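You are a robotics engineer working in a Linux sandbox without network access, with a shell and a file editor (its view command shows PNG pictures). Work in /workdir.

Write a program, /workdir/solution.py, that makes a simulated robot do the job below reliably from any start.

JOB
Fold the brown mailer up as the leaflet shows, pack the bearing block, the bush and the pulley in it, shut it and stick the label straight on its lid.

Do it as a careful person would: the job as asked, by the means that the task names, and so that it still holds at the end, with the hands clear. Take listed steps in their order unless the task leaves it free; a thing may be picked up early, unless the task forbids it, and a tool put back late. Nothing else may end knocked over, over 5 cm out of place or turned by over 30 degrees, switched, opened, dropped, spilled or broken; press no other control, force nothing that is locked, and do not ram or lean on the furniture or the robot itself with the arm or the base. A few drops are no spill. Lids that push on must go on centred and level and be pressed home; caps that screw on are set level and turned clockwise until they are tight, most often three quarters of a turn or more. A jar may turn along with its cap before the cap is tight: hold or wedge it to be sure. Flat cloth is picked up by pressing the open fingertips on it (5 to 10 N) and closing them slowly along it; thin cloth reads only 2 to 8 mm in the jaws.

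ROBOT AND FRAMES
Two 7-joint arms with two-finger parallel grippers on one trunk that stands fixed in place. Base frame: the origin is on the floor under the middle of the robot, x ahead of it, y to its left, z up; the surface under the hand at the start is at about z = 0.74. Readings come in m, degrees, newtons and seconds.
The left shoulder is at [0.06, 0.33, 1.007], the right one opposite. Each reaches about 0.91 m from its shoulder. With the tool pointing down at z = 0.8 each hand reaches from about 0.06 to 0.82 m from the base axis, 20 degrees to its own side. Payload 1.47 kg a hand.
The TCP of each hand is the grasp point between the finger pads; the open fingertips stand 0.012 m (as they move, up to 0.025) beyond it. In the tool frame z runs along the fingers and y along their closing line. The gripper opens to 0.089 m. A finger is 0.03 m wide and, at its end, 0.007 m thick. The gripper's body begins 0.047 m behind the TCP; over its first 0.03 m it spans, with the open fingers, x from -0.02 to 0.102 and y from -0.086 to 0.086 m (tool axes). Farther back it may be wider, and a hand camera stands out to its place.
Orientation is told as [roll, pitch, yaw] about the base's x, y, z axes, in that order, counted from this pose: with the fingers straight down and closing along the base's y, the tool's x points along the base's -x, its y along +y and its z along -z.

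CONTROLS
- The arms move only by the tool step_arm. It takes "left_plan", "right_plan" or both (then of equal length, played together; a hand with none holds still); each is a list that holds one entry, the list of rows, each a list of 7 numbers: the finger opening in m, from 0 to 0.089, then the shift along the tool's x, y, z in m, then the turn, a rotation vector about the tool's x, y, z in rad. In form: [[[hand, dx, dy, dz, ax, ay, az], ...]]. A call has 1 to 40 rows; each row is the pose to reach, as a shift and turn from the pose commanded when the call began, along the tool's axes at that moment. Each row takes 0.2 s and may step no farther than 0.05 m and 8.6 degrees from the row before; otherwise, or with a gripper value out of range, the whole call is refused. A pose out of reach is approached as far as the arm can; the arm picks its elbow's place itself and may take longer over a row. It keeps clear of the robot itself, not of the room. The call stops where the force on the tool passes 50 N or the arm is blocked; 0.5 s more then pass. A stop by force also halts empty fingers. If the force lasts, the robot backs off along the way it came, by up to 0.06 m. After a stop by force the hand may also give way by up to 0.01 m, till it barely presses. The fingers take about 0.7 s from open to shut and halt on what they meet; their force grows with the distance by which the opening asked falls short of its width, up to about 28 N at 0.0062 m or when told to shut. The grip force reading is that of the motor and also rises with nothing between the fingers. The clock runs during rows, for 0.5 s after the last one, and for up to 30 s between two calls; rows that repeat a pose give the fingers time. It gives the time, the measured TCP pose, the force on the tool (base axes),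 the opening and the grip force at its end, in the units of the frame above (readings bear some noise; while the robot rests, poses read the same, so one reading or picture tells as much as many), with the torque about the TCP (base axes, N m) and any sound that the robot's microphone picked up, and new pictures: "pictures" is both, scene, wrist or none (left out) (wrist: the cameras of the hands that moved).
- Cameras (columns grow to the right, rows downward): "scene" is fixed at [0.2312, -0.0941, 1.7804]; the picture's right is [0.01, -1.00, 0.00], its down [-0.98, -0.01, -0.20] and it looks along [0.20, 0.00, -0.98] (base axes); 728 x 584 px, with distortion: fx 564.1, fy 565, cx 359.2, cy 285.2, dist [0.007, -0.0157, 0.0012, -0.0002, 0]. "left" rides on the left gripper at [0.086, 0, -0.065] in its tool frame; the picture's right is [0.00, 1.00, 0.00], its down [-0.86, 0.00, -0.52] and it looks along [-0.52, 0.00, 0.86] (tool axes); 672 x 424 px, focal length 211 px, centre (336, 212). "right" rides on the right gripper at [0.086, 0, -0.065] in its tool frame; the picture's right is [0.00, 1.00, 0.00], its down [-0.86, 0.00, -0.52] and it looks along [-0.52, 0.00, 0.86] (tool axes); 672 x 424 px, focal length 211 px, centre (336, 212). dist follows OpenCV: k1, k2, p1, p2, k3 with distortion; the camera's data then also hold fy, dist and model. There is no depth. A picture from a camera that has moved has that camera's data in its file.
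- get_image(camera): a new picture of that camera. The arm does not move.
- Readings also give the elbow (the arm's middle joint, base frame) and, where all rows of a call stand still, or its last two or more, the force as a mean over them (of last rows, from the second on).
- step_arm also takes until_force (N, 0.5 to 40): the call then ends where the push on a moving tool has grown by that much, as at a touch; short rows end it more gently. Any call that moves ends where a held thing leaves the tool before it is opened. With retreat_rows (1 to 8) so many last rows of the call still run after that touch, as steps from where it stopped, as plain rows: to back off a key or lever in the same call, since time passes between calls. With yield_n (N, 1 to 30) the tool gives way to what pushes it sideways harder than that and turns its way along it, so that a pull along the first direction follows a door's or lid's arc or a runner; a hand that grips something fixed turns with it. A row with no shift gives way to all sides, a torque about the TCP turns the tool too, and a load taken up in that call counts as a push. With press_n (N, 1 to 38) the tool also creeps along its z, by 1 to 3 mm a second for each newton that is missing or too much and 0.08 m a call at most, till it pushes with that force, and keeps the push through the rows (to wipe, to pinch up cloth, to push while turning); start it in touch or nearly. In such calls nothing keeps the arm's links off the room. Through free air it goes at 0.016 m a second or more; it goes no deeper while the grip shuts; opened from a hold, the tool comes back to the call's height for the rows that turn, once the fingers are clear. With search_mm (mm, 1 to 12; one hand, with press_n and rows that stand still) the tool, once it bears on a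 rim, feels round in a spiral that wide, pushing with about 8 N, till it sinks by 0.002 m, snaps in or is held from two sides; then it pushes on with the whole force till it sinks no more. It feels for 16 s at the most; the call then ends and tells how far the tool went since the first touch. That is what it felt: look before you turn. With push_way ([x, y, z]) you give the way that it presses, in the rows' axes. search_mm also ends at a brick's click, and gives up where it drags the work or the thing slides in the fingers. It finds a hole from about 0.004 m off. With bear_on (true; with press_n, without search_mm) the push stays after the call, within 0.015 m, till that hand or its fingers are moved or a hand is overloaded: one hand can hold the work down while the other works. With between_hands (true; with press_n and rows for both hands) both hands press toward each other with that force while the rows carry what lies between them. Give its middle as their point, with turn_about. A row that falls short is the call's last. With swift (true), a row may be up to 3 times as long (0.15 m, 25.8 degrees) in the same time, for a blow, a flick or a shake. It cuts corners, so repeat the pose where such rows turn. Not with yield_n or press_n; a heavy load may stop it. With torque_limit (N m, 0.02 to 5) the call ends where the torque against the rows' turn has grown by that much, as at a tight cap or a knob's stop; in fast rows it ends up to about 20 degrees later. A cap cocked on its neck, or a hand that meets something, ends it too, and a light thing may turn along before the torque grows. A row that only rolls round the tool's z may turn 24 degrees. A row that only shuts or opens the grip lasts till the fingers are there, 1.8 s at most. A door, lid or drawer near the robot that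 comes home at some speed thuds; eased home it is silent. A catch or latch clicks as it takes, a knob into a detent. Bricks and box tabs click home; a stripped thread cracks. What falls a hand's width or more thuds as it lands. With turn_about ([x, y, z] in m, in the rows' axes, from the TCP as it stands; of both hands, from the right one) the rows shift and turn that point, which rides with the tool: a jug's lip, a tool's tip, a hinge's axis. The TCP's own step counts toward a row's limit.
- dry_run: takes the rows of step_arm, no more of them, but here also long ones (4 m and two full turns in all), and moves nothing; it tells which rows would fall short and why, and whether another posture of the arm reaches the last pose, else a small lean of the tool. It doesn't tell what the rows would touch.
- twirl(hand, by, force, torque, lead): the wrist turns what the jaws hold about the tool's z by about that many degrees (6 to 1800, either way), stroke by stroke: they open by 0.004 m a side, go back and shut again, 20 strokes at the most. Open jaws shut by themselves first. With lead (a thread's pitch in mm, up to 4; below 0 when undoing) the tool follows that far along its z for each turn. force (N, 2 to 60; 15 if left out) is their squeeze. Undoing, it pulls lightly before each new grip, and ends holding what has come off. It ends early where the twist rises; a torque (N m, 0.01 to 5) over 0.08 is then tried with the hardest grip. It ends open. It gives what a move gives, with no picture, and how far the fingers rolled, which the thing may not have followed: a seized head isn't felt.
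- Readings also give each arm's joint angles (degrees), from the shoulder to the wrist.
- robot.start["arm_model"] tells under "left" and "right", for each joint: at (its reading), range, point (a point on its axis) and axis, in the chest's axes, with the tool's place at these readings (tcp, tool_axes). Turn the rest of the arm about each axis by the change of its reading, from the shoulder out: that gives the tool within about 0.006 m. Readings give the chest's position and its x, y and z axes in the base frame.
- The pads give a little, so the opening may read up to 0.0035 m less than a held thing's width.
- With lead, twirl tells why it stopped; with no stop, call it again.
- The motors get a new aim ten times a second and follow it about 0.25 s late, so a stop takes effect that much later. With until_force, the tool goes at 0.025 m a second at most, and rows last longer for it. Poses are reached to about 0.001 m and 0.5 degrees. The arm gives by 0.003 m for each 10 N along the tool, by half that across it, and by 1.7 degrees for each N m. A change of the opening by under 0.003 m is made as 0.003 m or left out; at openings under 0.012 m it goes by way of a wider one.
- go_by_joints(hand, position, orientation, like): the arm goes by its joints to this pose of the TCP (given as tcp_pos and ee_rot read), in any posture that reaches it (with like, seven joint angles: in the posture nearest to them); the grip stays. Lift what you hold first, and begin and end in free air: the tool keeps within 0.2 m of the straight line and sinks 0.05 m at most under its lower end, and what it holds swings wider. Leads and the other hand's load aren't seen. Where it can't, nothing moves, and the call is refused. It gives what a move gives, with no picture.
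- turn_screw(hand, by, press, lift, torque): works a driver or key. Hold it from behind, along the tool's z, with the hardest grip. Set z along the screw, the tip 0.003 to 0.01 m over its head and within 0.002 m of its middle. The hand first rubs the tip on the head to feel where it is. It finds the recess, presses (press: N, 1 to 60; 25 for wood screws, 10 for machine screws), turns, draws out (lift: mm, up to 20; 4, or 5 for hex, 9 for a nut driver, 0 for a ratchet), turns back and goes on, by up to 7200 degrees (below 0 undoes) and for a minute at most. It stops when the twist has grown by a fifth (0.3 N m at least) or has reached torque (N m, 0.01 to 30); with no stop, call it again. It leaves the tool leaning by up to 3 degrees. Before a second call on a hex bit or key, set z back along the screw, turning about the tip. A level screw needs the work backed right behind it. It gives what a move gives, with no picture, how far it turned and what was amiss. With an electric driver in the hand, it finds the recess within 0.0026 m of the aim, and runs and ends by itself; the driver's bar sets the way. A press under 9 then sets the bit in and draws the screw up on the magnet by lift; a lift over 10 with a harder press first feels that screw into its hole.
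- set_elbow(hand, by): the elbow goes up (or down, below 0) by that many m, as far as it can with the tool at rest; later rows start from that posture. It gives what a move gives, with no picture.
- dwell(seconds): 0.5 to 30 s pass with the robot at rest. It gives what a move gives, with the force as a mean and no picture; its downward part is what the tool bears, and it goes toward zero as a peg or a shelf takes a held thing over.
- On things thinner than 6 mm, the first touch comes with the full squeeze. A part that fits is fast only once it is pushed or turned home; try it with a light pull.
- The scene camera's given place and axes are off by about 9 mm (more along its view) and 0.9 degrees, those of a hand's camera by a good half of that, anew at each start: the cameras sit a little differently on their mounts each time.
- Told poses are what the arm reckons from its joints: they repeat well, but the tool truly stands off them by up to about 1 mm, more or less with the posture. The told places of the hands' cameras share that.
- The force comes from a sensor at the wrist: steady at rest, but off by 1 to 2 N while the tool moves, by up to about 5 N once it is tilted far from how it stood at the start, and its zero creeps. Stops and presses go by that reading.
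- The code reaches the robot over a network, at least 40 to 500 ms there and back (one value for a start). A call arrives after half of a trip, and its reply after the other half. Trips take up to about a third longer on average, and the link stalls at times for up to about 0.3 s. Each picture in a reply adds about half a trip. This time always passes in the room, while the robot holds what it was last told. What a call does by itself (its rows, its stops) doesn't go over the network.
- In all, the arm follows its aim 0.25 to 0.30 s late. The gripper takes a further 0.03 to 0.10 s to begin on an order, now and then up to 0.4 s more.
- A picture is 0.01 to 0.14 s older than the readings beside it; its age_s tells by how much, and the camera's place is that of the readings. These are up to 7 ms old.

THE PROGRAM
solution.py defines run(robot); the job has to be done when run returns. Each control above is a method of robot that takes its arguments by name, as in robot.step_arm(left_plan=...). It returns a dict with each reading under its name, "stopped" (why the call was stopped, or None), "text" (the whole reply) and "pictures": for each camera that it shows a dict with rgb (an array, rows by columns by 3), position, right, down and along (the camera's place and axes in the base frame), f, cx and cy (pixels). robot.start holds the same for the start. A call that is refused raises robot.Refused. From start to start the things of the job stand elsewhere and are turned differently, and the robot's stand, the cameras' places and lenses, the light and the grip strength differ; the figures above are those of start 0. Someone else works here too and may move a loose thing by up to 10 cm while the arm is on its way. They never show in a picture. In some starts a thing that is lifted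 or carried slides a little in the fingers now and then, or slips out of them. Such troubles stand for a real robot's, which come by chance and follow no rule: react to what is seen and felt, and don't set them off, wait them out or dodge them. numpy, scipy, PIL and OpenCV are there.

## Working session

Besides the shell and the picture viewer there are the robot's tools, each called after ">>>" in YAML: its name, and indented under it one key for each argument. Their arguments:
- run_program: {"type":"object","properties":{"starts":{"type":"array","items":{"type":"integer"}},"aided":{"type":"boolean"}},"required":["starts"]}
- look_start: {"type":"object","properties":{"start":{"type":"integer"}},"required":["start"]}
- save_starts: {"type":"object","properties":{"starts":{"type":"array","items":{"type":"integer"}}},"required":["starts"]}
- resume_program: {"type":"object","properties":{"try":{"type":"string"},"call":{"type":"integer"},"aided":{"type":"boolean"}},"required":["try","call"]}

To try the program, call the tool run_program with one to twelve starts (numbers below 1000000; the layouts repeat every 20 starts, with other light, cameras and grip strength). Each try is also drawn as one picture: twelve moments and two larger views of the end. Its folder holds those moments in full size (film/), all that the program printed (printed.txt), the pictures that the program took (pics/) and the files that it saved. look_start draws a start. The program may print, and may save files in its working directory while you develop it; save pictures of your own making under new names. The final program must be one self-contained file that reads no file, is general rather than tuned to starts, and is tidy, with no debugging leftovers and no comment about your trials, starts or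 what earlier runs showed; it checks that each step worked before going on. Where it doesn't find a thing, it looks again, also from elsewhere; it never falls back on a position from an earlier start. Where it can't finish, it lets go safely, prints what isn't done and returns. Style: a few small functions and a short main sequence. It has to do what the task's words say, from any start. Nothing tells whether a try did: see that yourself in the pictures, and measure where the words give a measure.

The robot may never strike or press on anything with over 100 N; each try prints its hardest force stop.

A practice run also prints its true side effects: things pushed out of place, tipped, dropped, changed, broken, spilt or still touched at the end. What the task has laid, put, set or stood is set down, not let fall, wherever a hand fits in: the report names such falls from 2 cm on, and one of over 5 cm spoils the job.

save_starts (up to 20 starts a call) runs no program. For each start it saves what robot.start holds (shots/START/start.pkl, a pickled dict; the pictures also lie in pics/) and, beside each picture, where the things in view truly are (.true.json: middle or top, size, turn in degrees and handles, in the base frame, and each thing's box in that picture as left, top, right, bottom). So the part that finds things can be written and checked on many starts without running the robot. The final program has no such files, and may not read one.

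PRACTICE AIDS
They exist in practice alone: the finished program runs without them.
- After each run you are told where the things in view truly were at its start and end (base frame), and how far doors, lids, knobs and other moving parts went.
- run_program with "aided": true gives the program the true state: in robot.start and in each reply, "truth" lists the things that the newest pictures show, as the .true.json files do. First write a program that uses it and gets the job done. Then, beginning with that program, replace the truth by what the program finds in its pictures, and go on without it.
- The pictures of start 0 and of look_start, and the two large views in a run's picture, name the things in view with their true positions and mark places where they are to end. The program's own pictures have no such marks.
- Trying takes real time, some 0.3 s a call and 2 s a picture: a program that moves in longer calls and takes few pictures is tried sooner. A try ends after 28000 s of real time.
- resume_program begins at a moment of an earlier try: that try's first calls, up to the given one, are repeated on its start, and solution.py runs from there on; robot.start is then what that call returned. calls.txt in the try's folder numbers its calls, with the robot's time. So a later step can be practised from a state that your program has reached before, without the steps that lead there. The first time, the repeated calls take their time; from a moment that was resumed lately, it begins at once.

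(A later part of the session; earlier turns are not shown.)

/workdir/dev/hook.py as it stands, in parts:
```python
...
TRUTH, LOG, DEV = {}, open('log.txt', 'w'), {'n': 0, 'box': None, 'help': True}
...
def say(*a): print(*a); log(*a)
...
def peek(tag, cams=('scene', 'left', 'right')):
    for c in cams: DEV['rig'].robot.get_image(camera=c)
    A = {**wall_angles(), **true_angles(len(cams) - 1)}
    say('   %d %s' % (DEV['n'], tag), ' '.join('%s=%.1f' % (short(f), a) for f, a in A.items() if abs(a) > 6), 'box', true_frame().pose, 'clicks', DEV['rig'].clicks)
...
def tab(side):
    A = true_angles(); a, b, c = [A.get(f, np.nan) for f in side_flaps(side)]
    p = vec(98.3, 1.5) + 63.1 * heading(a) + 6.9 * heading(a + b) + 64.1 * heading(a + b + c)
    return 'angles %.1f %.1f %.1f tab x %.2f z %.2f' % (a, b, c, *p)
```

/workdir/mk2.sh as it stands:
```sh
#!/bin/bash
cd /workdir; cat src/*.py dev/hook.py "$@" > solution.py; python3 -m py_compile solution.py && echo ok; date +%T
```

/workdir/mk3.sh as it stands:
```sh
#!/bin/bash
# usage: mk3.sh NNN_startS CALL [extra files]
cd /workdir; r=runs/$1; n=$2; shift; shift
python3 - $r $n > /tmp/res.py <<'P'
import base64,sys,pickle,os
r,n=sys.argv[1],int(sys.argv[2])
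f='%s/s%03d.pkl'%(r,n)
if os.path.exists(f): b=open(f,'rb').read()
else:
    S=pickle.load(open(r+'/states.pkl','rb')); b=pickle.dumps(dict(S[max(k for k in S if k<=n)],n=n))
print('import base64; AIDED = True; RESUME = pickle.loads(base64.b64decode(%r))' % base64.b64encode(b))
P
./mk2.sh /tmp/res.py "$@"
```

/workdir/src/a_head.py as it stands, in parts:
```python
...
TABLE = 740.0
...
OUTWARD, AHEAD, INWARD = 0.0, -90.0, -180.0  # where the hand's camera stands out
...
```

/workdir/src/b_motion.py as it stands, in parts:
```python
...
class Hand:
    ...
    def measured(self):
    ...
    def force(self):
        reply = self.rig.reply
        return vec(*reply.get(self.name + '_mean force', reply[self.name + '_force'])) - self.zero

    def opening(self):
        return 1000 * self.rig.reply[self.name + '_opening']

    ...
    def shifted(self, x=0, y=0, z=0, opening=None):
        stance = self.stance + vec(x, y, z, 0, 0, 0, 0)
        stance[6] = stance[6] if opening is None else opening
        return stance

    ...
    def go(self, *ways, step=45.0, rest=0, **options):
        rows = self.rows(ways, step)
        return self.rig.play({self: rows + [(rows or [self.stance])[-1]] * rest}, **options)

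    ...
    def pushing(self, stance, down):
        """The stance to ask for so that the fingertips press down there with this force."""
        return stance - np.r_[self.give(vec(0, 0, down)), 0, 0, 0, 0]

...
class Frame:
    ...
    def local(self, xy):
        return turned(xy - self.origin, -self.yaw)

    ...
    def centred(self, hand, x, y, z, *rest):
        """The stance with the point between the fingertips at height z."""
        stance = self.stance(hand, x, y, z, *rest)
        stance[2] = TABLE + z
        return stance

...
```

```bash
cd /workdir && for s in 22 28 29; do echo == $s; grep -n "seat_side\|close_side" runs/095_start$s/log.txt | cut -c1-200 | head -60; done
```

```text
== 22
146:140 t=281 hold<close_side r tip [35.1 -0.4] 16.0 err [ 0.1 -0.4 -0.3] F [-0.  -0.7] -0.3 op 19.6 q3 19 q7 42 
147:141 t=282 hold<close_side r tip [35.1 -0.5] 5.1 err [ 0.1 -0.5  0.3] F [0.4 0.8] 1.1 op 19.6 q3 18 q7 42 
151:145 t=289 lift_flap<close_side l tip [239.8   0.4] 120.7 err [-0.2  0.4  0.7] F [-0.4  0.2] -0.4 op 24.1 q3 -2 q7 1 
159:153 t=300 lift_flap<close_side l tip [248.   -0.2] 62.8 err [-0.5 -0.2  0.1] F [-0.1  0.6] 0.2 op 24.1 q3 -6 q7 -17 
160:154 t=302 roll_side<close_side l tip [219.2  -0.1] 12.8 err [ 0.1 -0.1  0.6] F [-0.3  0. ] 0.4 op 36.4 q3 -4 q7 -35 
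161:155 t=308 roll_side<close_side l tip [48.1  0.7] 112.2 err [0.4 0.7 0.9] F [ 0.1 -0.3] 1.6 op 36.4 q3 6 q7 -3 
162:156 t=314 roll_side<close_side l tip [81.   0.8] 37.9 err [-0.2  0.8  0.9] F [-0.4  1.3] 1.4 op 42.7 q3 3 q7 24 
164:159 t=320 draw_walls<close_side r tip [102.3   0.6] 71.8 err [-0.7  0.6 -0.2] F [-0.2  0.4] 0.4 op 72.4 q3 11 q7 130 
165:160 t=322 draw_walls<close_side r tip [103.6   1.8] 54.1 err [-1.2 -0.6  3.8] F [0.1 0.8] 7.8 op 67.5 q3 11 q7 130 
166:161 t=345 draw_walls<close_side r tip [100.9   1.7] 43.5 err [-1.  -3.8 10.2] F [ 1.6 -0.7] 15.2 op 17.1 q3 10 q7 130 
167:162 t=348 seat_side<close_side l tip [89.  15.4] 29.3 err [-0.5 -2.6  3.3] F [ 0. -0.] 5.0 op 25.9 q3 4 q7 14 
168:163 t=350 seat_side<close_side l tip [88.4 12.2] 20.3 err [ -0.1 -12.8  17.7] F [6.3 4.3] 36.8 op 39.9 q3 4 q7 15 
169:164 t=353 seat_side<close_side l tip [87.3 18.1] 25.9 err [ 0.8  0.1 -0. ] F [2.1 1.4] 0.1 op 30.1 q3 4 q7 14 
170:165 t=354 seat_side<close_side l tip [92.1 19. ] 25.4 err [-2.9  1.   0.4] F [-3.7  2.1] -0.0 op 20.6 q3 4 q7 13 
171:166 t=356 seat_side<close_side l tip [95.3 18.7] 25.1 err [0.3 0.7 1.2] F [0.6 3.5] 2.4 op 14.3 q3 4 q7 13 
172:167 t=360 seat_side<close_side l tip [96.8 16.1] 18.5 err [-0.9 -8.6 14.2] F [3.5 4.3] 30.1 op 11.5 q3 4 q7 14 
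173:168 t=365 seat_side<close_side l tip [96.6 16.5] 18.8 err [-1.  -8.1 14.3] F [3.3 4.5] 29.2 op 11.9 q3 4 q7 14 
174:169 t=367 seat_side<close_side l tip [94.7 18.2] 24.8 err [-0.3  0.2 -0.1] F [-0.8  3.3] -0.6 op 17.5 q3 4 q7 14 
175:170 t=368 seat_side<close_side l tip [97.  17.7] 24.1 err [ 2.  -0.3  0.2] F [3.2 3.6] 1.1 op 10.5 q3 4 q7 14 
176:172 t=373 seat_side<close_side l tip [97.  15.3] 18.8 err [-0.7 -9.4 14.5] F [4.7 4. ] 30.7 op 10.9 q3 4 q7 13 
177:173 t=378 seat_side<close_side l tip [96.9 14.6] 18.0 err [ -0.8 -10.   13.5] F [3.2 1.8] 28.6 op 11.2 q3 4 q7 13 
178:174 t=380 seat_side<close_side l tip [94.9 18.4] 24.4 err [-0.1  0.4 -0.5] F [-1.   3.1] -0.5 op 18.5 q3 4 q7 13 
179:175 t=382 seat_side<close_side l tip [97.4 17.6] 23.5 err [ 2.4 -0.4 -0.4] F [3.4 2.9] 0.6 op 10.1 q3 4 q7 13 
180:176 t=386 seat_side<close_side l tip [97.6 16. ] 19.9 err [-0.1 -8.7 15.6] F [4.4 7.2] 35.5 op 10.1 q3 4 q7 14 
181:177 t=391 seat_side<close_side l tip [97.4 15.7] 19.2 err [-0.3 -8.9 14.7] F [4.4 3.7] 30.8 op 10.1 q3 4 q7 14 
182:178 t=393 seat_side<close_side l tip [94.7 18.3] 24.9 err [-0.3  0.3 -0.1] F [-0.9  3.1] -0.5 op 18.5 q3 4 q7 13 
183:179 t=394 seat_side<close_side l tip [97.2 17.8] 24.3 err [ 2.2 -0.2  0.4] F [3.8 3.4] 0.9 op 10.9 q3 4 q7 13 
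184:180 t=398 seat_side<close_side l tip [96.9 15.5] 18.8 err [-0.7 -9.2 14.5] F [3.  4.4] 30.2 op 10.5 q3 4 q7 13 
185:181 t=403 seat_side<close_side l tip [97.4 15. ] 18.4 err [-0.3 -9.6 13.9] F [3.1 3.5] 29.3 op 10.1 q3 4 q7 13 
186:182 t=405 seat_side<close_side l tip [94.9 18.6] 24.6 err [-0.1  0.6 -0.4] F [-1.1  2.9] -0.7 op 18.5 q3 4 q7 13 
187:183 t=406 seat_side<close_side l tip [97.3 18.2] 23.9 err [ 2.3  0.2 -0.1] F [3.5 3.6] 0.4 op 10.5 q3 4 q7 14 
188:184 t=410 seat_side<close_side l tip [97.3 15.8] 18.7 err [-0.4 -8.9 14.4] F [3.4 4.3] 30.2 op 10.1 q3 4 q7 14 
189:185 t=415 seat_side<close_side l tip [96.6 14.7] 18.0 err [-1.1 -9.9 13.5] F [3.2 3.4] 27.2 op 11.5 q3 4 q7 13 
190:186 t=417 seat_side<close_side l tip [95.2 18.1] 24.9 err [ 0.2  0.1 -0.1] F [-0.4  3.1] -0.8 op 16.8 q3 4 q7 13 
191:187 t=418 seat_side<close_side l tip [97.4 17.2] 23.5 err [ 2.4 -0.8 -0.5] F [3.1 3. ] -0.1 op 10.1 q3 4 q7 14 
192:188 t=422 seat_side<close_side l tip [97.4 16.5] 20.4 err [-0.3 -8.2 16.2] F [3.8 5.4] 35.0 op 9.5 q3 4 q7 14 
193:189 t=428 seat_side<close_side l tip [97.4 15.4] 18.9 err [-0.2 -9.2 14.4] F [2.9 3.7] 30.4 op 10.1 q3 4 q7 14 
194:190 t=430 close_side<fold l tip [97.6 24.7] 45.9 err [-0.   0.1  0.9] F [-0.6  2.2] 0.4 op 88.9 q3 4 q7 13 
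199:196 t=438 LOOK inspect<close_side [0.67, 0.9]  at [467.  93.  94.] tilt 0 err [-0.9 -0.2 -0.2] fw=71/-99 bw=67/-99 feR=71/72 feL=74/76 beR=73/73 beL=76/-99 owL=50/50 rL=40/38 iwL=74/77
200:197 t=444 hold<close_side r tip [35.3  0.1] 16.6 err [0.3 0.1 0.3] F [ 0.1 -0.2] -0.4 op 20.3 q3 19 q7 40 
201:198 t=445 hold<close_side r tip [35.1 -0.1] 5.4 err [ 0.1 -0.1  0.6] F [0.2 0.7] 0.7 op 20.3 q3 18 q7 40 
205:202 t=454 raise_side<close_side l tip [165.2   0.1] 57.3 err [ 0.4  0.1 -0.1] F [-0.4 -1.4] 0.4 op 76.3 q3 -21 q7 -54 
206:203 t=459 raise_side<close_side l tip [81.   0.7] 37.0 err [-0.2  0.7 -0. ] F [-0.3 -0.5] 0.6 op 42.3 q3 -14 q7 22 
208:206 t=466 draw_walls<close_side r tip [102.3  -0.3] 71.9 err [-0.7 -0.3 -0.1] F [-0.3  0.3] 0.1 op 71.7 q3 10 q7 128 
209:207 t=468 draw_walls<close_side r tip [103.4   1.3] 54.2 err [-1.3 -1.2  3.9] F [-0.2  0.3] 7.3 op 67.5 q3 10 q7 128 
210:208 t=486 draw_walls<close_side r tip [101.4   1.4] 43.3 err [-0.4 -4.2 10. ] F [ 3.3 -0.7] 16.0 op 16.4 q3 10 q7 128 
211:209 t=489 seat_side<close_side l tip [90.  17.7] 26.6 err [ 0.5 -0.3  0.6] F [2.5 0.6] 2.2 op 21.7 q3 -11 q7 10 
212:210 t=492 seat_side<close_side l tip [88.3 15. ] 17.5 err [-0.3 -9.7 14.5] F [7.2 4.4] 33.6 op 39.5 q3 -11 q7 10 
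213:211 t=494 seat_side<close_side l tip [87.1 18.2] 25.8 err [ 0.6  0.2 -0.2] F [1.4 2.2] -0.2 op 27.3 q3 -10 q7 10 
214:212 t=496 seat_side<close_side l tip [94.8 17.9] 25.3 err [-0.2 -0.1  0.4] F [-0.9  2. ] -0.5 op 17.1 q3 -11 q7 9 
215:213 t=497 seat_side<close_side l tip [95.6 17.9] 24.2 err [ 0.6 -0.1  0.2] F [1.1 1.7] 0.1 op 10.1 q3 -11 q7 9 
216:215 t=502 seat_side<close_side l tip [95.7 15.5] 18.6 err [-2.2 -9.  13.9] F [2.8 4.4] 31.8 op 10.1 q3 -11 q7 9 
217:216 t=507 seat_side<close_side l tip [95.6 15.2] 18.2 err [-2.3 -9.2 13.4] F [2.8 4.7] 30.6 op 10.5 q3 -11 q7 9 
218:217 t=508 seat_side<close_side l tip [94.7 18. ] 24.7 err [-0.3  0.  -0.2] F [0.3 2. ] 0.3 op 17.8 q3 -10 q7 9 
219:218 t=510 seat_side<close_side l tip [95.2 18.1] 23.9 err [ 0.2  0.1 -0.1] F [1.3 2.8] 0.9 op 10.9 q3 -10 q7 9 
220:219 t=513 seat_side<close_side l tip [95.5 14.9] 18.1 err [-2.4 -9.5 13.5] F [3.1 5.5] 31.5 op 10.9 q3 -10 q7 9 
221:220 t=518 seat_side<close_side l tip [95.4 14.7] 18.0 err [-2.4 -9.6 13.1] F [2.5 3.3] 28.6 op 10.9 q3 -10 q7 9 
222:221 t=520 seat_side<close_side l tip [94.3 17.6] 24.5 err [-0.7 -0.4 -0.4] F [-0.8  2.4] 0.3 op 16.4 q3 -10 q7 9 
223:222 t=522 seat_side<close_side l tip [96.  17.5] 24.0 err [ 1.  -0.5  0. ] F [2.5 1.4] 0.7 op 9.1 q3 -10 q7 10 
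224:223 t=526 seat_side<close_side l tip [96.  16.3] 20.0 err [-1.9 -8.1 15.4] F [4.1 3.9] 34.6 op 9.5 q3 -10 q7 9 
== 28
159:150 t=330 hold<close_side r tip [34.9 -0. ] 16.4 err [-0.1 -0.   0.1] F [-0.1 -0.5] -0.5 op 20.4 q3 35 q7 40 
160:151 t=331 hold<close_side r tip [34.6 -0.2] 5.4 err [-0.4 -0.2  0.6] F [0.1 0.5] 0.3 op 20.4 q3 33 q7 40 
164:155 t=339 lift_flap<close_side l tip [239.7   0. ] 120.7 err [-0.3  0.   0.7] F [ 0.7 -0.2] -0.3 op 23.6 q3 22 q7 14 
173:164 t=352 lift_flap<close_side l tip [248.5  -0.1] 63.6 err [-0.  -0.1  1. ] F [-0.   0.4] 0.5 op 23.6 q3 22 q7 -3 
174:165 t=354 roll_side<close_side l tip [218.9  -0.6] 13.1 err [-0.2 -0.6  0.9] F [-0.   0.3] 0.2 op 36.0 q3 23 q7 -19 
175:166 t=360 roll_side<close_side l tip [47.7 -0.7] 112.2 err [ 0.  -0.7  0.9] F [0.3 0.1] 1.3 op 36.0 q3 30 q7 13 
176:167 t=366 roll_side<close_side l tip [80.7 -0.5] 38.1 err [-0.5 -0.5  1.1] F [-0.   0.2] 1.7 op 42.4 q3 18 q7 40 
178:170 t=373 draw_walls<close_side r tip [102.4   0.1] 72.1 err [-0.6  0.1  0.1] F [0.  0.6] 0.4 op 71.6 q3 37 q7 126 
179:171 t=375 draw_walls<close_side r tip [103.9   0.8] 54.4 err [-0.3 -1.6  3.5] F [-0.1  0.4] 6.7 op 67.2 q3 36 q7 127 
180:172 t=394 draw_walls<close_side r tip [100.4   0.9] 43.1 err [-0.3 -4.5  8.4] F [ 2.4 -1.4] 14.5 op 16.8 q3 35 q7 129 
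181:173 t=397 seat_side<close_side l tip [88.5 16.9] 28.1 err [-1.  -1.1  2.1] F [ 0.6 -2.7] 3.2 op 26.0 q3 20 q7 27 
182:174 t=400 seat_side<close_side l tip [86.2 14. ] 17.7 err [ -3.9 -11.   16.6] F [ 2.  -1.9] 31.0 op 40.0 q3 19 q7 28 
183:175 t=402 seat_side<close_side l tip [87.6 19. ] 25.2 err [ 1.1  1.  -0.8] F [3.7 0.7] -0.6 op 28.1 q3 19 q7 28 
184:176 t=404 seat_side<close_side l tip [94.8 18.5] 24.6 err [-0.2  0.5 -0.3] F [-0.2  1.1] -0.4 op 17.3 q3 19 q7 27 
185:177 t=405 seat_side<close_side l tip [96.3 18. ] 24.1 err [1.3 0.  0.1] F [3.3 1.5] 0.7 op 10.8 q3 19 q7 27 
186:178 t=410 seat_side<close_side l tip [96.4 15.7] 18.0 err [-2.9 -9.  15.2] F [3.3 0.7] 29.4 op 10.3 q3 19 q7 27 
187:179 t=415 seat_side<close_side l tip [96.3 15.7] 17.9 err [-3.  -8.9 14.8] F [2.8 0.3] 27.5 op 10.3 q3 19 q7 27 
188:180 t=417 seat_side<close_side l tip [94.8 18.6] 24.7 err [-0.2  0.6 -0.3] F [-0.1  1.1] -0.5 op 18.0 q3 19 q7 26 
189:181 t=418 seat_side<close_side l tip [96.2 18.3] 24.1 err [1.2 0.3 0.1] F [3.1 1.2] 1.1 op 10.8 q3 19 q7 27 
190:182 t=423 seat_side<close_side l tip [96.3 15.8] 17.6 err [-3.1 -8.9 14.8] F [1.7 0.5] 28.8 op 11.2 q3 19 q7 26 
191:183 t=428 seat_side<close_side l tip [96.2 15.8] 17.7 err [-3.1 -8.8 14.6] F [1.8 0.4] 27.4 op 11.2 q3 18 q7 27 
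192:184 t=430 seat_side<close_side l tip [94.7 18.4] 24.8 err [-0.3  0.4 -0.1] F [0.1 0.9] -0.3 op 18.0 q3 19 q7 26 
193:185 t=431 seat_side<close_side l tip [96.5 18.3] 24.6 err [1.5 0.3 0.7] F [3.5 0.8] 1.0 op 10.0 q3 18 q7 27 
194:186 t=436 seat_side<close_side l tip [96.6 15.7] 18.2 err [-2.8 -9.  15.4] F [3.  0.7] 29.4 op 10.0 q3 18 q7 26 
195:187 t=441 seat_side<close_side l tip [96.5 15.5] 17.9 err [-2.8 -9.1 14.8] F [ 1.9 -0.8] 26.5 op 10.3 q3 18 q7 27 
196:188 t=443 seat_side<close_side l tip [94.5 18.3] 25.3 err [-0.5  0.3  0.4] F [0.2 0.1] 0.1 op 18.0 q3 18 q7 26 
197:189 t=444 seat_side<close_side l tip [96.7 18. ] 24.8 err [1.7 0.  0.8] F [4.3 1.7] 2.8 op 9.6 q3 18 q7 27 
198:190 t=449 seat_side<close_side l tip [96.8 15.9] 18.8 err [-2.6 -8.8 16. ] F [4.1 1.2] 32.2 op 9.6 q3 18 q7 27 
199:191 t=454 seat_side<close_side l tip [96.4 15.3] 17.5 err [-2.9 -9.3 14.5] F [ 2.7 -0.3] 27.7 op 10.3 q3 18 q7 26 
200:192 t=456 seat_side<close_side l tip [94.6 18.6] 25.0 err [-0.4  0.6  0.1] F [0.  0.3] 0.1 op 18.4 q3 18 q7 26 
201:193 t=457 seat_side<close_side l tip [96.7 18.5] 24.8 err [1.7 0.5 0.9] F [4.4 1.9] 2.5 op 9.6 q3 18 q7 26 
202:194 t=462 seat_side<close_side l tip [96.7 16.1] 18.3 err [-2.7 -8.6 15.5] F [4.2 1. ] 29.5 op 9.6 q3 18 q7 26 
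203:195 t=467 seat_side<close_side l tip [96.4 15.3] 17.5 err [-2.9 -9.3 14.4] F [2.9 0.4] 27.3 op 11.2 q3 18 q7 26 
204:196 t=469 seat_side<close_side l tip [94.1 18.7] 25.0 err [-0.9  0.7  0. ] F [0.4 0.5] 0.0 op 18.4 q3 18 q7 26 
205:197 t=470 seat_side<close_side l tip [96.8 18.1] 25.0 err [1.8 0.1 1. ] F [3.8 1. ] 2.5 op 9.6 q3 18 q7 26 
206:198 t=474 seat_side<close_side l tip [96.7 15.4] 18.4 err [-2.6 -9.3 15.6] F [2.8 0.8] 29.9 op 9.6 q3 19 q7 27 
207:199 t=480 seat_side<close_side l tip [96.9 15.5] 17.4 err [-2.4 -9.1 14.3] F [3.3 1.4] 29.6 op 9.6 q3 19 q7 27 heard: click, click
208:200 t=482 seat_side<close_side l tip [95.5 15. ] 15.5 err [-3.8 -9.6 13.4] F [ 0.9 -0.6] 25.6 op 13.9 q3 19 q7 27 
209:201 t=484 close_side<fold l tip [99.1 24.8] 45.1 err [-0.1  0.2  0.1] F [0.6 0.5] -0.6 op 88.3 q3 20 q7 27 
214:206 t=492 LOOK inspect<close_side [0.83, 0.91]  at [467.  -10.   91.1] tilt 0 err [ 0.7 -0.1 -0.2] fw=92/-99 bw=87/-99 feR=75/76 feL=90/90 beR=75/75 beL=89/-99 owL=89/90 rL=91/86 iwL=90/93
216:207 t=498 hold_wall<close_side l tip [93.2 18.3] 31.0 err [-2.1  0.3  3.1] F [-1.1  1.9] 7.5 op 9.6 q3 12 q7 24 
217:208 t=500 hold_wall<close_side l tip [94.2 16.3] 18.6 err [-3.2 -5.  10.2] F [1.3 2.3] 21.8 op 9.6 q3 11 q7 23 
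219:210 t=506 press_ear<close_side r tip [65.8 29. ] 33.1 err [-0.2  0.   0.8] F [ 0.2 -0.7] -0.3 op 0.0 q3 40 q7 37 
220:211 t=508 press_ear<close_side r tip [70.1 15.4] 106.9 err [0.1 0.4 0.6] F [-0.1 -0. ] 0.1 op 0.0 q3 43 q7 36 
221:212 t=511 press_ear<close_side r tip [ 66.1 -28.7] 26.0 err [ 0.1  0.3 -0. ] F [0.3 0.7] -0.5 op 0.0 q3 37 q7 46 
222:213 t=513 press_ear<close_side r tip [ 70.3 -14.8] 100.0 err [ 0.3  0.2 -0. ] F [ 0.3 -0.2] -0.5 op 0.0 q3 43 q7 40 
223:214 t=514 lift_flap<close_side r tip [240.3   0.1] 120.6 err [0.3 0.1 0.6] F [0.2 0.1] -0.4 op 24.0 q3 35 q7 7 
232:223 t=528 lift_flap<close_side r tip [248.8   0.4] 62.6 err [ 0.4  0.4 -0.1] F [0.2 0.9] 0.5 op 24.0 q3 33 q7 -6 
233:224 t=529 roll_side<close_side r tip [218.5   0.2] 12.1 err [-0.5  0.2 -0. ] F [0.1 0.3] 0.6 op 35.2 q3 33 q7 -19 
234:225 t=536 roll_side<close_side r tip [48.1  0.4] 112.1 err [0.4 0.4 0.8] F [1.2 0.5] 0.8 op 35.5 q3 41 q7 10 
235:226 t=541 roll_side<close_side r tip [81.1  0.7] 37.0 err [-0.1  0.7 -0. ] F [-0.1  0.3] 1.3 op 42.8 q3 29 q7 40 
236:227 t=544 seat_side<close_side r tip [87.3 17.1] 27.5 err [-2.2 -0.9  1.5] F [-2.8 -2.3] 2.7 op 24.8 q3 28 q7 29 
237:228 t=547 seat_side<close_side r tip [85.4 15.4] 16.2 err [-4.2 -9.7 14.7] F [-1.  -2.7] 27.9 op 37.6 q3 28 q7 30 
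238:229 t=549 seat_side<close_side r tip [86.  17.8] 26.4 err [-0.5 -0.2  0.5] F [0.  0.8] 0.2 op 29.3 q3 28 q7 29 
239:230 t=551 seat_side<close_side r tip [94.8 18.4] 25.4 err [-0.2  0.4  0.4] F [-0.7  0.5] 0.3 op 17.5 q3 29 q7 29 
240:231 t=552 seat_side<close_side r tip [95.4 17.8] 24.6 err [ 0.4 -0.2  0.7] F [-0.1  0.2] 1.0 op 9.6 q3 29 q7 29 
241:232 t=556 seat_side<close_side r tip [95.4 15.7] 16.0 err [-3.4 -9.1 12.8] F [ 0.1 -1.2] 25.7 op 9.6 q3 29 q7 29 heard: click, click
242:233 t=558 seat_side<close_side r tip [94.3 15.6] 15.8 err [-4.4 -9.1 13.3] F [-0.6 -0.5] 26.0 op 13.7 q3 29 q7 29 
243:234 t=561 close_side<fold r tip [98.8 25.2] 45.3 err [0.1 0.6 0.3] F [0.2 0.5] 0.2 op 88.8 q3 30 q7 28 
248:239 t=568 LOOK inspect<close_side [0.73, 0.84]  at [470.  -12.   90.6] tilt 0 err [ 1.   0.3 -0.3] fw=91/-99 bw=88/-99 feR=90/90 beR=89/-99 owR=89/90 rR=91/87 rL=90/85 iwR=90/92 iwL=90/94
== 29
180:172 t=340 hold<close_side r tip [35.3  0. ] 16.8 err [0.3 0.  0.5] F [-0.2 -0.2] -0.6 op 19.7 q3 18 q7 53 
181:173 t=341 hold<close_side r tip [35.1  0.4] 4.9 err [0.1 0.4 0.1] F [0.1 0.2] 0.2 op 19.7 q3 18 q7 53 
185:177 t=348 lift_flap<close_side l tip [240.6  -0.1] 120.2 err [ 0.6 -0.1  0.2] F [0.1 0.2] -0.0 op 24.4 q3 -5 q7 -12 
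194:186 t=360 lift_flap<close_side l tip [248.6   0.2] 63.0 err [0.1 0.2 0.3] F [0.4 0.2] 0.3 op 24.4 q3 -7 q7 -29 
195:187 t=362 roll_side<close_side l tip [218.9   0.6] 12.3 err [-0.2  0.6  0.2] F [0.2 0.2] 0.2 op 35.1 q3 -4 q7 -43 
196:188 t=368 roll_side<close_side l tip [48.1 -0.3] 111.8 err [ 0.4 -0.3  0.5] F [0.  0.1] 1.8 op 35.7 q3 5 q7 -16 
197:189 t=374 roll_side<close_side l tip [80.4 -0.5] 37.0 err [-0.8 -0.5 -0. ] F [-0.4 -0.6] 1.5 op 42.9 q3 4 q7 10 
199:192 t=381 draw_walls<close_side r tip [102.8  -0.3] 71.4 err [-0.2 -0.3 -0.6] F [-0.   0.4] 0.4 op 71.6 q3 6 q7 138 
200:193 t=384 draw_walls<close_side r tip [103.6   1.4] 54.9 err [-1.8 -1.   5.2] F [0.2 0.9] 8.7 op 67.6 q3 6 q7 138 
201:194 t=393 draw_walls<close_side r tip [101.3   1. ] 43.1 err [-2.  -4.3 11.1] F [2.9 0.8] 16.5 op 15.1 q3 6 q7 138 
202:195 t=397 seat_side<close_side l tip [90.3 15.4] 28.9 err [ 0.8 -2.6  3. ] F [ 2.6 -4. ] 6.5 op 24.4 q3 4 q7 6 
203:196 t=399 seat_side<close_side l tip [87.2 13.5] 18.9 err [  0.6 -11.8  15.9] F [ 3.  -1.4] 32.5 op 39.1 q3 4 q7 6 
204:197 t=401 seat_side<close_side l tip [87.5 18.4] 25.6 err [ 1.   0.4 -0.3] F [ 3.2 -0.9] 0.7 op 29.6 q3 4 q7 6 
205:199 t=404 seat_side<close_side l tip [95.1 18.3] 25.1 err [0.1 0.3 0.2] F [ 1.2 -0.1] 1.0 op 17.1 q3 4 q7 5 
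206:200 t=406 seat_side<close_side l tip [97.6 18. ] 24.8 err [2.6 0.  0.8] F [4.5 0.8] 3.3 op 11.6 q3 3 q7 6 
207:201 t=410 seat_side<close_side l tip [97.8 15.3] 19.1 err [ 1.9 -9.7 14.5] F [5.6 1.9] 31.1 op 10.7 q3 3 q7 6 
208:202 t=415 seat_side<close_side l tip [97.7 15. ] 18.5 err [ 1.8 -9.9 13.7] F [5.3 1.2] 28.8 op 11.3 q3 3 q7 6 
209:203 t=416 seat_side<close_side l tip [94.2 18.2] 25.0 err [-0.8  0.2  0.1] F [1.8 0.2] 1.0 op 18.3 q3 4 q7 6 
210:204 t=418 seat_side<close_side l tip [97.8 17.9] 24.6 err [ 2.8 -0.1  0.7] F [6.2 0.3] 1.7 op 10.4 q3 3 q7 6 
211:206 t=422 seat_side<close_side l tip [98.1 15.6] 19.0 err [ 2.2 -9.4 14.4] F [6.1 2.9] 31.9 op 10.4 q3 3 q7 6 
212:207 t=427 seat_side<close_side l tip [97.7 14.7] 18.3 err [  1.7 -10.2  13.4] F [5.2 3. ] 30.8 op 10.7 q3 3 q7 5 
213:208 t=429 seat_side<close_side l tip [94.9 18. ] 24.9 err [-0.1  0.  -0.1] F [1.5 0.1] 0.8 op 16.5 q3 4 q7 5 
214:209 t=430 seat_side<close_side l tip [98.  17.9] 24.0 err [ 3.  -0.1  0.1] F [5.3 0.3] 0.9 op 9.9 q3 3 q7 5 
215:210 t=434 seat_side<close_side l tip [98.  15.7] 19.4 err [ 2.1 -9.3 14.7] F [5.6 3.6] 33.2 op 9.9 q3 3 q7 5 
216:211 t=439 seat_side<close_side l tip [97.7 15.2] 18.2 err [ 1.8 -9.7 13.3] F [5.  2.2] 30.0 op 9.9 q3 3 q7 6 
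217:212 t=441 seat_side<close_side l tip [95.1 17.9] 25.1 err [ 0.1 -0.1  0.1] F [0.7 0. ] 0.7 op 19.1 q3 4 q7 5 heard: click, click
218:213 t=442 seat_side<close_side l tip [97.7 17.6] 24.3 err [ 2.7 -0.4  0.4] F [ 4.5 -0.2] 1.8 op 9.9 q3 3 q7 6 
219:214 t=446 seat_side<close_side l tip [97.2 15.7] 17.5 err [ 1.3 -9.3 12.8] F [4.9 0.1] 28.2 op 10.7 q3 3 q7 5 
220:215 t=447 seat_side<close_side l tip [96.3 15.5] 16.7 err [ 0.4 -9.4 12.8] F [3.8 0.8] 28.2 op 13.6 q3 4 q7 5 
221:216 t=449 close_side<fold l tip [95.6 24.9] 45.1 err [-0.3  0.   0.1] F [0.9 0.2] 1.1 op 88.7 q3 4 q7 5 
226:222 t=457 LOOK inspect<close_side [0.64, 0.85]  at [472.  172.   89.4] tilt 0 err [ 1.  -1.3 -0.1] fw=92/-99 bw=86/-99 feR=75/71 feL=90/90 beR=76/-99 beL=90/90 owL=89/90 rL=91/88 iwL=90/92
228:223 t=463 hold_wall<close_side l tip [93.6 17.9] 32.1 err [-1.6 -0.1  4.2] F [-0.3  4.1] 11.9 op 9.6 q3 -4 q7 2 
229:224 t=465 hold_wall<close_side l tip [93.6 15.9] 19.7 err [-2.1 -5.5 10.3] F [-0.8 -2.2] 21.8 op 9.6 q3 -4 q7 3 
231:226 t=470 press_ear<close_side r tip [65.8 28.7] 32.2 err [-0.2 -0.3 -0.1] F [ 0.7 -0.7] -0.3 op 0.0 q3 18 q7 43 
232:227 t=472 press_ear<close_side r tip [69.9 15.7] 106.2 err [-0.1  0.7 -0.1] F [ 0.5 -0.1] -0.2 op 0.0 q3 18 q7 44 
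233:228 t=476 press_ear<close_side r tip [ 65.7 -28.6] 25.9 err [-0.3  0.4 -0.1] F [0.5 0.6] 0.0 op 0.0 q3 11 q7 51 
234:229 t=477 press_ear<close_side r tip [ 69.8 -15.2] 100.2 err [-0.2 -0.2  0.2] F [-0.  -0.1] 0.1 op 0.0 q3 13 q7 51 
235:230 t=480 lift_flap<close_side r tip [240.5  -0.4] 119.7 err [ 0.5 -0.4 -0.3] F [0.1 0.1] 0.0 op 24.4 q3 11 q7 35 
243:238 t=492 lift_flap<close_side r tip [247.4   0.4] 61.9 err [-1.1  0.4 -0.7] F [0.3 0.2] 0.3 op 24.4 q3 11 q7 20 
244:239 t=494 roll_side<close_side r tip [218.6   0.3] 12.0 err [-0.5  0.3 -0.2] F [ 0.4 -0. ] 0.4 op 35.7 q3 17 q7 2 
245:240 t=500 roll_side<close_side r tip [48.5 -0.3] 111.7 err [ 0.8 -0.3  0.4] F [ 0.5 -0.1] 1.6 op 35.7 q3 15 q7 34 
246:241 t=506 roll_side<close_side r tip [81.3 -0.4] 37.6 err [ 0.1 -0.4  0.6] F [-0.1 -0.2] 1.6 op 42.3 q3 4 q7 48 
247:242 t=509 seat_side<close_side r tip [86.8 17.5] 27.4 err [-2.7 -0.5  1.5] F [-3.5 -1.2] 0.9 op 24.4 q3 11 q7 37 
248:244 t=512 seat_side<close_side r tip [85.3 15.9] 16.1 err [-7.8 -9.1 18.6] F [-1.8 -0.6] 28.0 op 40.0 q3 10 q7 37 
249:245 t=514 seat_side<close_side r tip [86.2 18. ] 25.7 err [-0.3 -0.  -0.3] F [ 0.2 -0.1] 0.1 op 29.3 q3 11 q7 37 
250:246 t=516 seat_side<close_side r tip [95.4 17.9] 24.7 err [ 0.4 -0.1 -0.2] F [-0.1 -0.2] -0.4 op 18.0 q3 11 q7 36 
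251:247 t=517 seat_side<close_side r tip [94.4 18.3] 23.9 err [-0.6  0.3 -0.1] F [-1.8 -0.8] -0.5 op 9.3 q3 11 q7 36 
252:248 t=522 seat_side<close_side r tip [94.6 16.4] 17.1 err [-7.5 -8.3 17.7] F [-4.9 -2.5] 25.2 op 9.6 q3 10 q7 36 heard: click, click
253:249 t=523 seat_side<close_side r tip [94.5 16.3] 16.0 err [-7.5 -8.3 17.3] F [-2.1 -0.3] 26.2 op 14.5 q3 10 q7 36 
254:250 t=526 close_side<fold r tip [101.9  24.7] 45.0 err [-0.1  0.1  0. ] F [ 0.8 -0.2] -0.0 op 88.7 q3 11 q7 36 
259:255 t=532 LOOK inspect<close_side [0.68, 0.82]  at [475.  172.   88.9] tilt 0 err [ 0.9 -1.3 -0.1] fw=91/-99 bw=90/-99 feR=81/-99 beR=90/-99 owR=90/90 rR=91/88 iwR=90/-99
```

```bash
cd /workdir && python3 -c "
import json
d=json.load(open('shots/27/pics/000_scene.true.json'))
L=d if isinstance(d,list) else d.get('things',d)
for t in L: print({k:v for k,v in t.items() if k!='box'})
" | cut -c1-420
```

```text
{'name': 'brown mailer', 'centre': [0.413, 0.144, 0.741], 'size': [0.196, 0.108, 0.003], 'yaw': -58.0, 'tilt': 0, 'foot_top_z': [0.74, 0.743]}
{'name': 'bearing block', 'centre': [0.47, 0.55, 0.748], 'size': [0.074, 0.038, 0.016], 'yaw': -89.0, 'tilt': 0, 'foot_top_z': [0.74, 0.756]}
{'name': 'brown mailer inside', 'top': [0.416, 0.146, 0.743], 'size': [0.152, 0.081], 'yaw': -58.0}
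{'name': 'bush', 'centre': [0.34, 0.58, 0.748], 'size': [0.042, 0.042, 0.016], 'yaw': -97.0, 'tilt': 0, 'foot_top_z': [0.74, 0.756]}
{'name': 'pulley', 'centre': [0.451, 0.467, 0.748], 'size': [0.05, 0.05, 0.016], 'yaw': 1.0, 'tilt': 0, 'foot_top_z': [0.74, 0.756]}
{'name': 'label', 'centre': [0.407, -0.296, 0.815], 'size': [0.09, 0.066, 0.0], 'yaw': -68.0, 'tilt': 0, 'foot_top_z': [0.815, 0.816]}
{'name': 'brown mailer right outer wall', 'centre': [0.482, 0.033, 0.741], 'moves': 'turns', 'axis': [-0.85, -0.53, 0.0], 'pivot': [0.465, 0.06, 0.741], 'now': -0.0, 'shut_open': [90.0, 0.0]}
{'name': 'brown mailer right wall top', 'centre': [0.5, 0.004, 0.741], 'moves': 'turns', 'axis': [-0.85, -0.53, 0.0], 'pivot': [0.498, 0.007, 0.741], 'now': 0.0, 'shut_open': [90.0, 0.0]}
{'name': 'brown mailer right front ear', 'centre': [0.404, -0.002, 0.741], 'handles': [[0.417, -0.015, 0.741]], 'moves': 'turns', 'axis': [-0.85, -0.53, 0.0], 'pivot': [0.39, 0.017, 0.741], 'now': -0.0, 'shut_open': [90.0, 0.0]}
{'name': 'brown mailer right inner wall', 'centre': [0.518, -0.025, 0.741], 'handles': [[0.53, -0.045, 0.741]], 'moves': 'turns', 'axis': [-0.85, -0.53, 0.0], 'pivot': [0.502, 0.001, 0.741], 'now': 0.0, 'shut_open': [90.0, 0.0]}
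{'name': 'brown mailer right back ear', 'centre': [0.547, 0.087, 0.741], 'handles': [[0.553, 0.07, 0.741]], 'moves': 'turns', 'axis': [-0.85, -0.53, 0.0], 'pivot': [0.536, 0.109, 0.741], 'now': 0.0, 'shut_open': [90.0, 0.0]}
{'name': 'brown mailer front wall', 'centre': [0.34, 0.098, 0.741], 'moves': 'turns', 'axis': [-0.53, 0.85, 0.0], 'pivot': [0.367, 0.115, 0.741], 'now': 0.0, 'shut_open': [90.0, 0.0]}
{'name': 'brown mailer back wall', 'centre': [0.485, 0.189, 0.741], 'moves': 'turns', 'axis': [0.53, -0.85, 0.0], 'pivot': [0.459, 0.172, 0.741], 'now': -0.0, 'shut_open': [90.0, 0.0]}
{'name': 'brown mailer right lid wing', 'centre': [0.615, 0.14, 0.741], 'handles': [[0.636, 0.126, 0.741]], 'moves': 'turns', 'axis': [-0.85, -0.53, 0.0], 'pivot': [0.601, 0.159, 0.741], 'now': 0.0, 'shut_open': [90.0, 0.0]}
{'name': 'brown mailer left inner wall', 'centre': [0.307, 0.313, 0.741], 'handles': [[0.295, 0.332, 0.741]], 'moves': 'turns', 'axis': [0.85, 0.53, 0.0], 'pivot': [0.324, 0.286, 0.741], 'now': 0.0, 'shut_open': [90.0, 0.0]}
{'name': 'brown mailer lid', 'centre': [0.557, 0.233, 0.741], 'moves': 'turns', 'axis': [0.53, -0.85, 0.0], 'pivot': [0.512, 0.205, 0.741], 'now': -0.0, 'shut_open': [90.0, 0.0]}
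```

```bash
cd /workdir && cat > dev/x13.py <<'E'
def experiment(rig, box, parts, label, edge):
    hand, holder = rig.left, rig.right
    def stance(gap, z, force=0, tilt=0):
        s = box.centred(hand, 95 + 0.73 * tilt, 18, z + 8, AHEAD, (-tilt, -32), gap)
        return hand.pushing(s, force)
    def show(tag):
        rig.robot.get_image(camera='left')
        say(DEV['n'], tag, 'x %.1f z %.1f op %.1f grip %.1f F %s' % (box.local(hand.measured()[:2])[0], hand.measured()[2] - TABLE, hand.opening(), rig.reply['left_gripper_force'], hand.force()), tab(-1), rig.clicks)
    def work(*ways, step=6, shown=True):
        hand.go(*[stance(*way) for way in ways], step=step, rest=2)
        if shown: show(ways[-1])
    work((18, 17), shown=False)
    work((10, 16), shown=False)
    work((10, 12, 8), (10, 10, 18), step=1.5, shown=False)
    work((15, 10, 18), shown=False)
    work((15, 10, 18, 4), step=0.3)
    for tilt in np.arange(4.5, 7.1, 0.3):
        work((15, 10, 18, round(tilt, 1)), step=0.2)
        if rig.clicks: break
    peek('held')
    holder.go(holder.shifted(z=6), step=2, rest=2); holder.go(holder.shifted(z=30), step=4, rest=2)
    show('released'); peek('released')
    for tilt in (6, 5, 4, 3, 4, 5, 5.5, 6, 6.5, 7):
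        if rig.clicks: break
        work((15, 10, 18, tilt), step=0.2)
E
./mk3.sh 101_start27 158 dev/x13.py
```

```text
ok
15:40:53
```

>>> resume_program:
  try: "101_start27"
  call: 158
  aided: true

```text
start 27: the program ran to its end; ended at 405 s after 53 calls; force stops 0; side effects: ship box right roll is still touched; ship box right inner is still touched; picture: runs/108_start27/film.png
truly, at the start (base frame, m): brown mailer middle [0.413, 0.144, 0.741], turned -58.0 degrees; bearing block middle [0.47, 0.55, 0.748], turned -89.0 degrees; brown mailer inside top [0.416, 0.146, 0.743], turned -58.0 degrees; bush middle [0.34, 0.58, 0.748], turned -97.0 degrees; pulley middle [0.451, 0.467, 0.748], turned 1.0 degrees; label middle [0.407, -0.296, 0.815], turned -68.0 degrees; brown mailer right outer wall middle [0.482, 0.033, 0.741], turned to -0.0 degrees (shut 90.0, open 0.0); brown mailer right wall top middle [0.5, 0.004, 0.741], turned to 0.0 degrees (shut 90.0, open 0.0); brown mailer right front ear middle [0.404, -0.002, 0.741], turned to -0.0 degrees (shut 90.0, open 0.0); brown mailer right inner wall middle [0.518, -0.025, 0.741], turned to 0.0 degrees (shut 90.0, open 0.0); brown mailer right back ear middle [0.547, 0.087, 0.741], turned to 0.0 degrees (shut 90.0, open 0.0); brown mailer front wall middle [0.34, 0.098, 0.741], turned to 0.0 degrees (shut 90.0, open 0.0); brown mailer back wall middle [0.485, 0.189, 0.741], turned to -0.0 degrees (shut 90.0, open 0.0); brown mailer right lid wing middle [0.615, 0.14, 0.741], turned to 0.0 degrees (shut 90.0, open 0.0); brown mailer left inner wall middle [0.307, 0.313, 0.741], turned to 0.0 degrees (shut 90.0, open 0.0); brown mailer lid middle [0.557, 0.233, 0.741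], turned to -0.0 degrees (shut 90.0, open 0.0)
truly, at the end (base frame, m): brown mailer middle [0.46, 0.124, 0.742], turned 90.0 degrees; bearing block middle [0.47, 0.55, 0.748], turned -89.0 degrees; brown mailer inside top [0.456, 0.124, 0.743], turned 90.0 degrees; bush middle [0.34, 0.58, 0.748], turned -97.0 degrees; pulley middle [0.451, 0.467, 0.748], turned 1.0 degrees; label middle [0.407, -0.296, 0.815], turned -68.0 degrees; brown mailer right inner wall middle [0.46, 0.216, 0.776], turned to 108.9 degrees (shut 90.0, open 0.0); brown mailer right outer wall middle [0.46, 0.222, 0.773], turned to 89.9 degrees (shut 90.0, open 0.0); brown mailer right wall top middle [0.46, 0.219, 0.806], turned to 70.7 degrees (shut 90.0, open 0.0); brown mailer right front ear middle [0.489, 0.219, 0.771], turned to 89.5 degrees (shut 90.0, open 0.0); brown mailer right back ear middle [0.43, 0.219, 0.771], turned to 89.5 degrees (shut 90.0, open 0.0); brown mailer left lid wing middle [0.406, 0.014, 0.857], turned to -1.5 degrees (shut 90.0, open 0.0); brown mailer left front ear middle [0.49, 0.025, 0.771], turned to 80.9 degrees (shut 90.0, open 0.0); brown mailer left back ear middle [0.43, 0.024, 0.772], turned to 79.3 degrees (shut 90.0, open 0.0); brown mailer right lid wing middle [0.405, 0.234, 0.857], turned to -1.3 degrees (shut 90.0, open 0.0); brown mailer left outer wall middle [0.461, -0.006, 0.742], turned to 0.6 degrees (shut 90.0, open 0.0)
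truly, parts that move: brown mailer right outer wall turns from 90 (shut) to 0 (open) degrees: -0 at the start, -0 to 90.3 on the way, 89.9 at the end; brown mailer right wall top turns from 90 (shut) to 0 (open) degrees: 0 at the start, 0 to 71 on the way, 70.7 at the end; brown mailer right front ear turns from 90 (shut) to 0 (open) degrees: -0 at the start, -0 to 89.8 on the way, 89.5 at the end; brown mailer right inner wall turns from 90 (shut) to 0 (open) degrees: 0 at the start, 0 to 118.1 on the way, 108.9 at the end; brown mailer right back ear turns from 90 (shut) to 0 (open) degrees: 0 at the start, 0 to 89.8 on the way, 89.5 at the end; brown mailer front wall turns from 90 (shut) to 0 (open) degrees: 0 at the start, 0 to 0 on the way, 0 at the end; brown mailer back wall turns from 90 (shut) to 0 (open) degrees: -0 at the start, -0 to -0 on the way, -0 at the end; brown mailer right lid wing turns from 90 (shut) to 0 (open) degrees: 0 at the start, -1.4 to 0 on the way, -1.3 at the end
angles 89.9 69.3 109.3 tab x 90.28 z 2.97 0
170 (15, 10, 18, np.float64(5.1)) x 98.8 z 18.7 op 15.8 grip 3.4 F [-2.2  1.7 22. ] angles 89.9 69.2 109.6 tab x 90.51 z 2.98 0
172 (15, 10, 18, np.float64(5.4)) x 99.3 z 18.7 op 15.1 grip 0.9 F [-1.8  1.9 22.1] angles 90.0 69.4 110.7 tab x 91.95 z 2.93 0
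174 (15, 10, 18, np.float64(5.7)) x 99.4 z 18.8 op 15.1 grip 1.6 F [-1.8  1.6 22.1] angles 90.0 69.3 110.8 tab x 91.96 z 2.94 0
176 (15, 10, 18, np.float64(6.0)) x 99.4 z 18.9 op 15.1 grip 1.9 F [-2.9  1.7 25. ] angles 90.0 69.2 110.8 tab x 91.85 z 2.95 0
178 (15, 10, 18, np.float64(6.3)) x 99.4 z 18.9 op 15.5 grip 1.6 F [-2.9  1.6 25. ] angles 90.0 69.2 110.8 tab x 91.85 z 2.95 0
180 (15, 10, 18, np.float64(6.6)) x 99.6 z 18.6 op 15.8 grip 3.3 F [-2.2  1.4 23.8] angles 90.0 69.2 110.8 tab x 91.85 z 2.95 0
182 (15, 10, 18, np.float64(6.9)) x 99.6 z 18.6 op 15.8 grip 2.5 F [-1.8  1.3 22.2] angles 90.0 69.2 110.8 tab x 91.85 z 2.95 0
   185 held fw=91.5 bw=92.3 feR=84.8 feL=89.5 beR=83.5 beL=89.5 owL=90.0 rL=69.2 iwL=110.8 box [462.  123.   91.7] clicks 0
188 released x 99.6 z 18.7 op 15.1 grip 0.6 F [-2.   1.2 22.5] angles 90.0 69.5 110.5 tab x 91.84 z 2.92 0
   191 released fw=92.6 bw=91.3 feR=80.9 feL=89.5 beR=79.3 beL=89.5 owL=90.0 rL=69.6 iwL=110.5 box [461.  124.   90.6] clicks 0
193 (15, 10, 18, 6) x 99.0 z 18.5 op 14.8 grip 0.1 F [-0.4  0.8 21.8] angles 89.9 69.8 109.6 tab x 91.16 z 2.90 0
195 (15, 10, 18, 5) x 98.2 z 18.4 op 14.8 grip 0.0 F [-0.2  1.  21.9] angles 89.8 70.5 108.5 tab x 90.68 z 2.84 0
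197 (15, 10, 18, 4) x 97.1 z 18.2 op 14.8 grip 0.1 F [-0.9 -0.7 22.1] angles 89.8 70.9 108.1 tab x 90.67 z 2.79 0
199 (15, 10, 18, 3) x 96.1 z 18.4 op 14.8 grip 0.1 F [-1.  -1.1 21.7] angles 89.8 71.0 108.0 tab x 90.66 z 2.78 0
201 (15, 10, 18, 4) x 96.9 z 18.3 op 14.8 grip 0.0 F [-0.5 -0.2 21.3] angles 89.8 71.0 108.0 tab x 90.66 z 2.78 0
203 (15, 10, 18, 5) x 97.4 z 18.4 op 14.8 grip 0.0 F [-0.6  0.1 21.4] angles 89.8 71.0 108.0 tab x 90.66 z 2.78 0
205 (15, 10, 18, 5.5) x 98.1 z 18.4 op 14.8 grip 0.1 F [-0.5  0.  21.4] angles 89.8 71.0 108.0 tab x 90.66 z 2.78 0
207 (15, 10, 18, 6) x 98.7 z 18.1 op 14.8 grip 0.0 F [-0.5 -0.1 21.4] angles 89.8 71.0 108.0 tab x 90.66 z 2.78 0
209 (15, 10, 18, 6.5) x 99.1 z 18.3 op 15.1 grip 0.8 F [-1.3  0.2 22.1] angles 89.9 70.8 108.4 tab x 90.89 z 2.79 0
211 (15, 10, 18, 7) x 99.6 z 18.4 op 15.1 grip 0.6 F [-1.6  0.8 22.5] angles 89.9 70.7 108.9 tab x 91.34 z 2.79 0
steps  end@211
label [-420.   53.] yaw 22 [0.815, 0.816]
```

```bash
cd /workdir && cat > dev/x14.py <<'E'
def experiment(rig, box, parts, label, edge):
    hand, holder = rig.left, rig.right
    def stance(gap, z, force=0, tilt=0):
        s = box.centred(hand, 95 + 0.73 * tilt, 18, z + 8, AHEAD, (-tilt, -32), gap)
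        return hand.pushing(s, force)
    def show(tag):
        rig.robot.get_image(camera='left')
        say(DEV['n'], tag, 'x %.1f z %.1f op %.1f grip %.1f F %s' % (box.local(hand.measured()[:2])[0], hand.measured()[2] - TABLE, hand.opening(), rig.reply['left_gripper_force'], hand.force()), tab(-1), rig.clicks)
    def work(*ways, step=6, shown=True):
        hand.go(*[stance(*way) for way in ways], step=step, rest=2)
        if shown: show(ways[-1])
    for force in (20, 22, 24, 26, 28, 30, 32, 34):
        work((15, 10, force, 5.5), step=0.5)
        if rig.clicks: break
    peek('end')
E
./mk3.sh 108_start27 206 dev/x14.py
```

```text
ok
15:43:55
```

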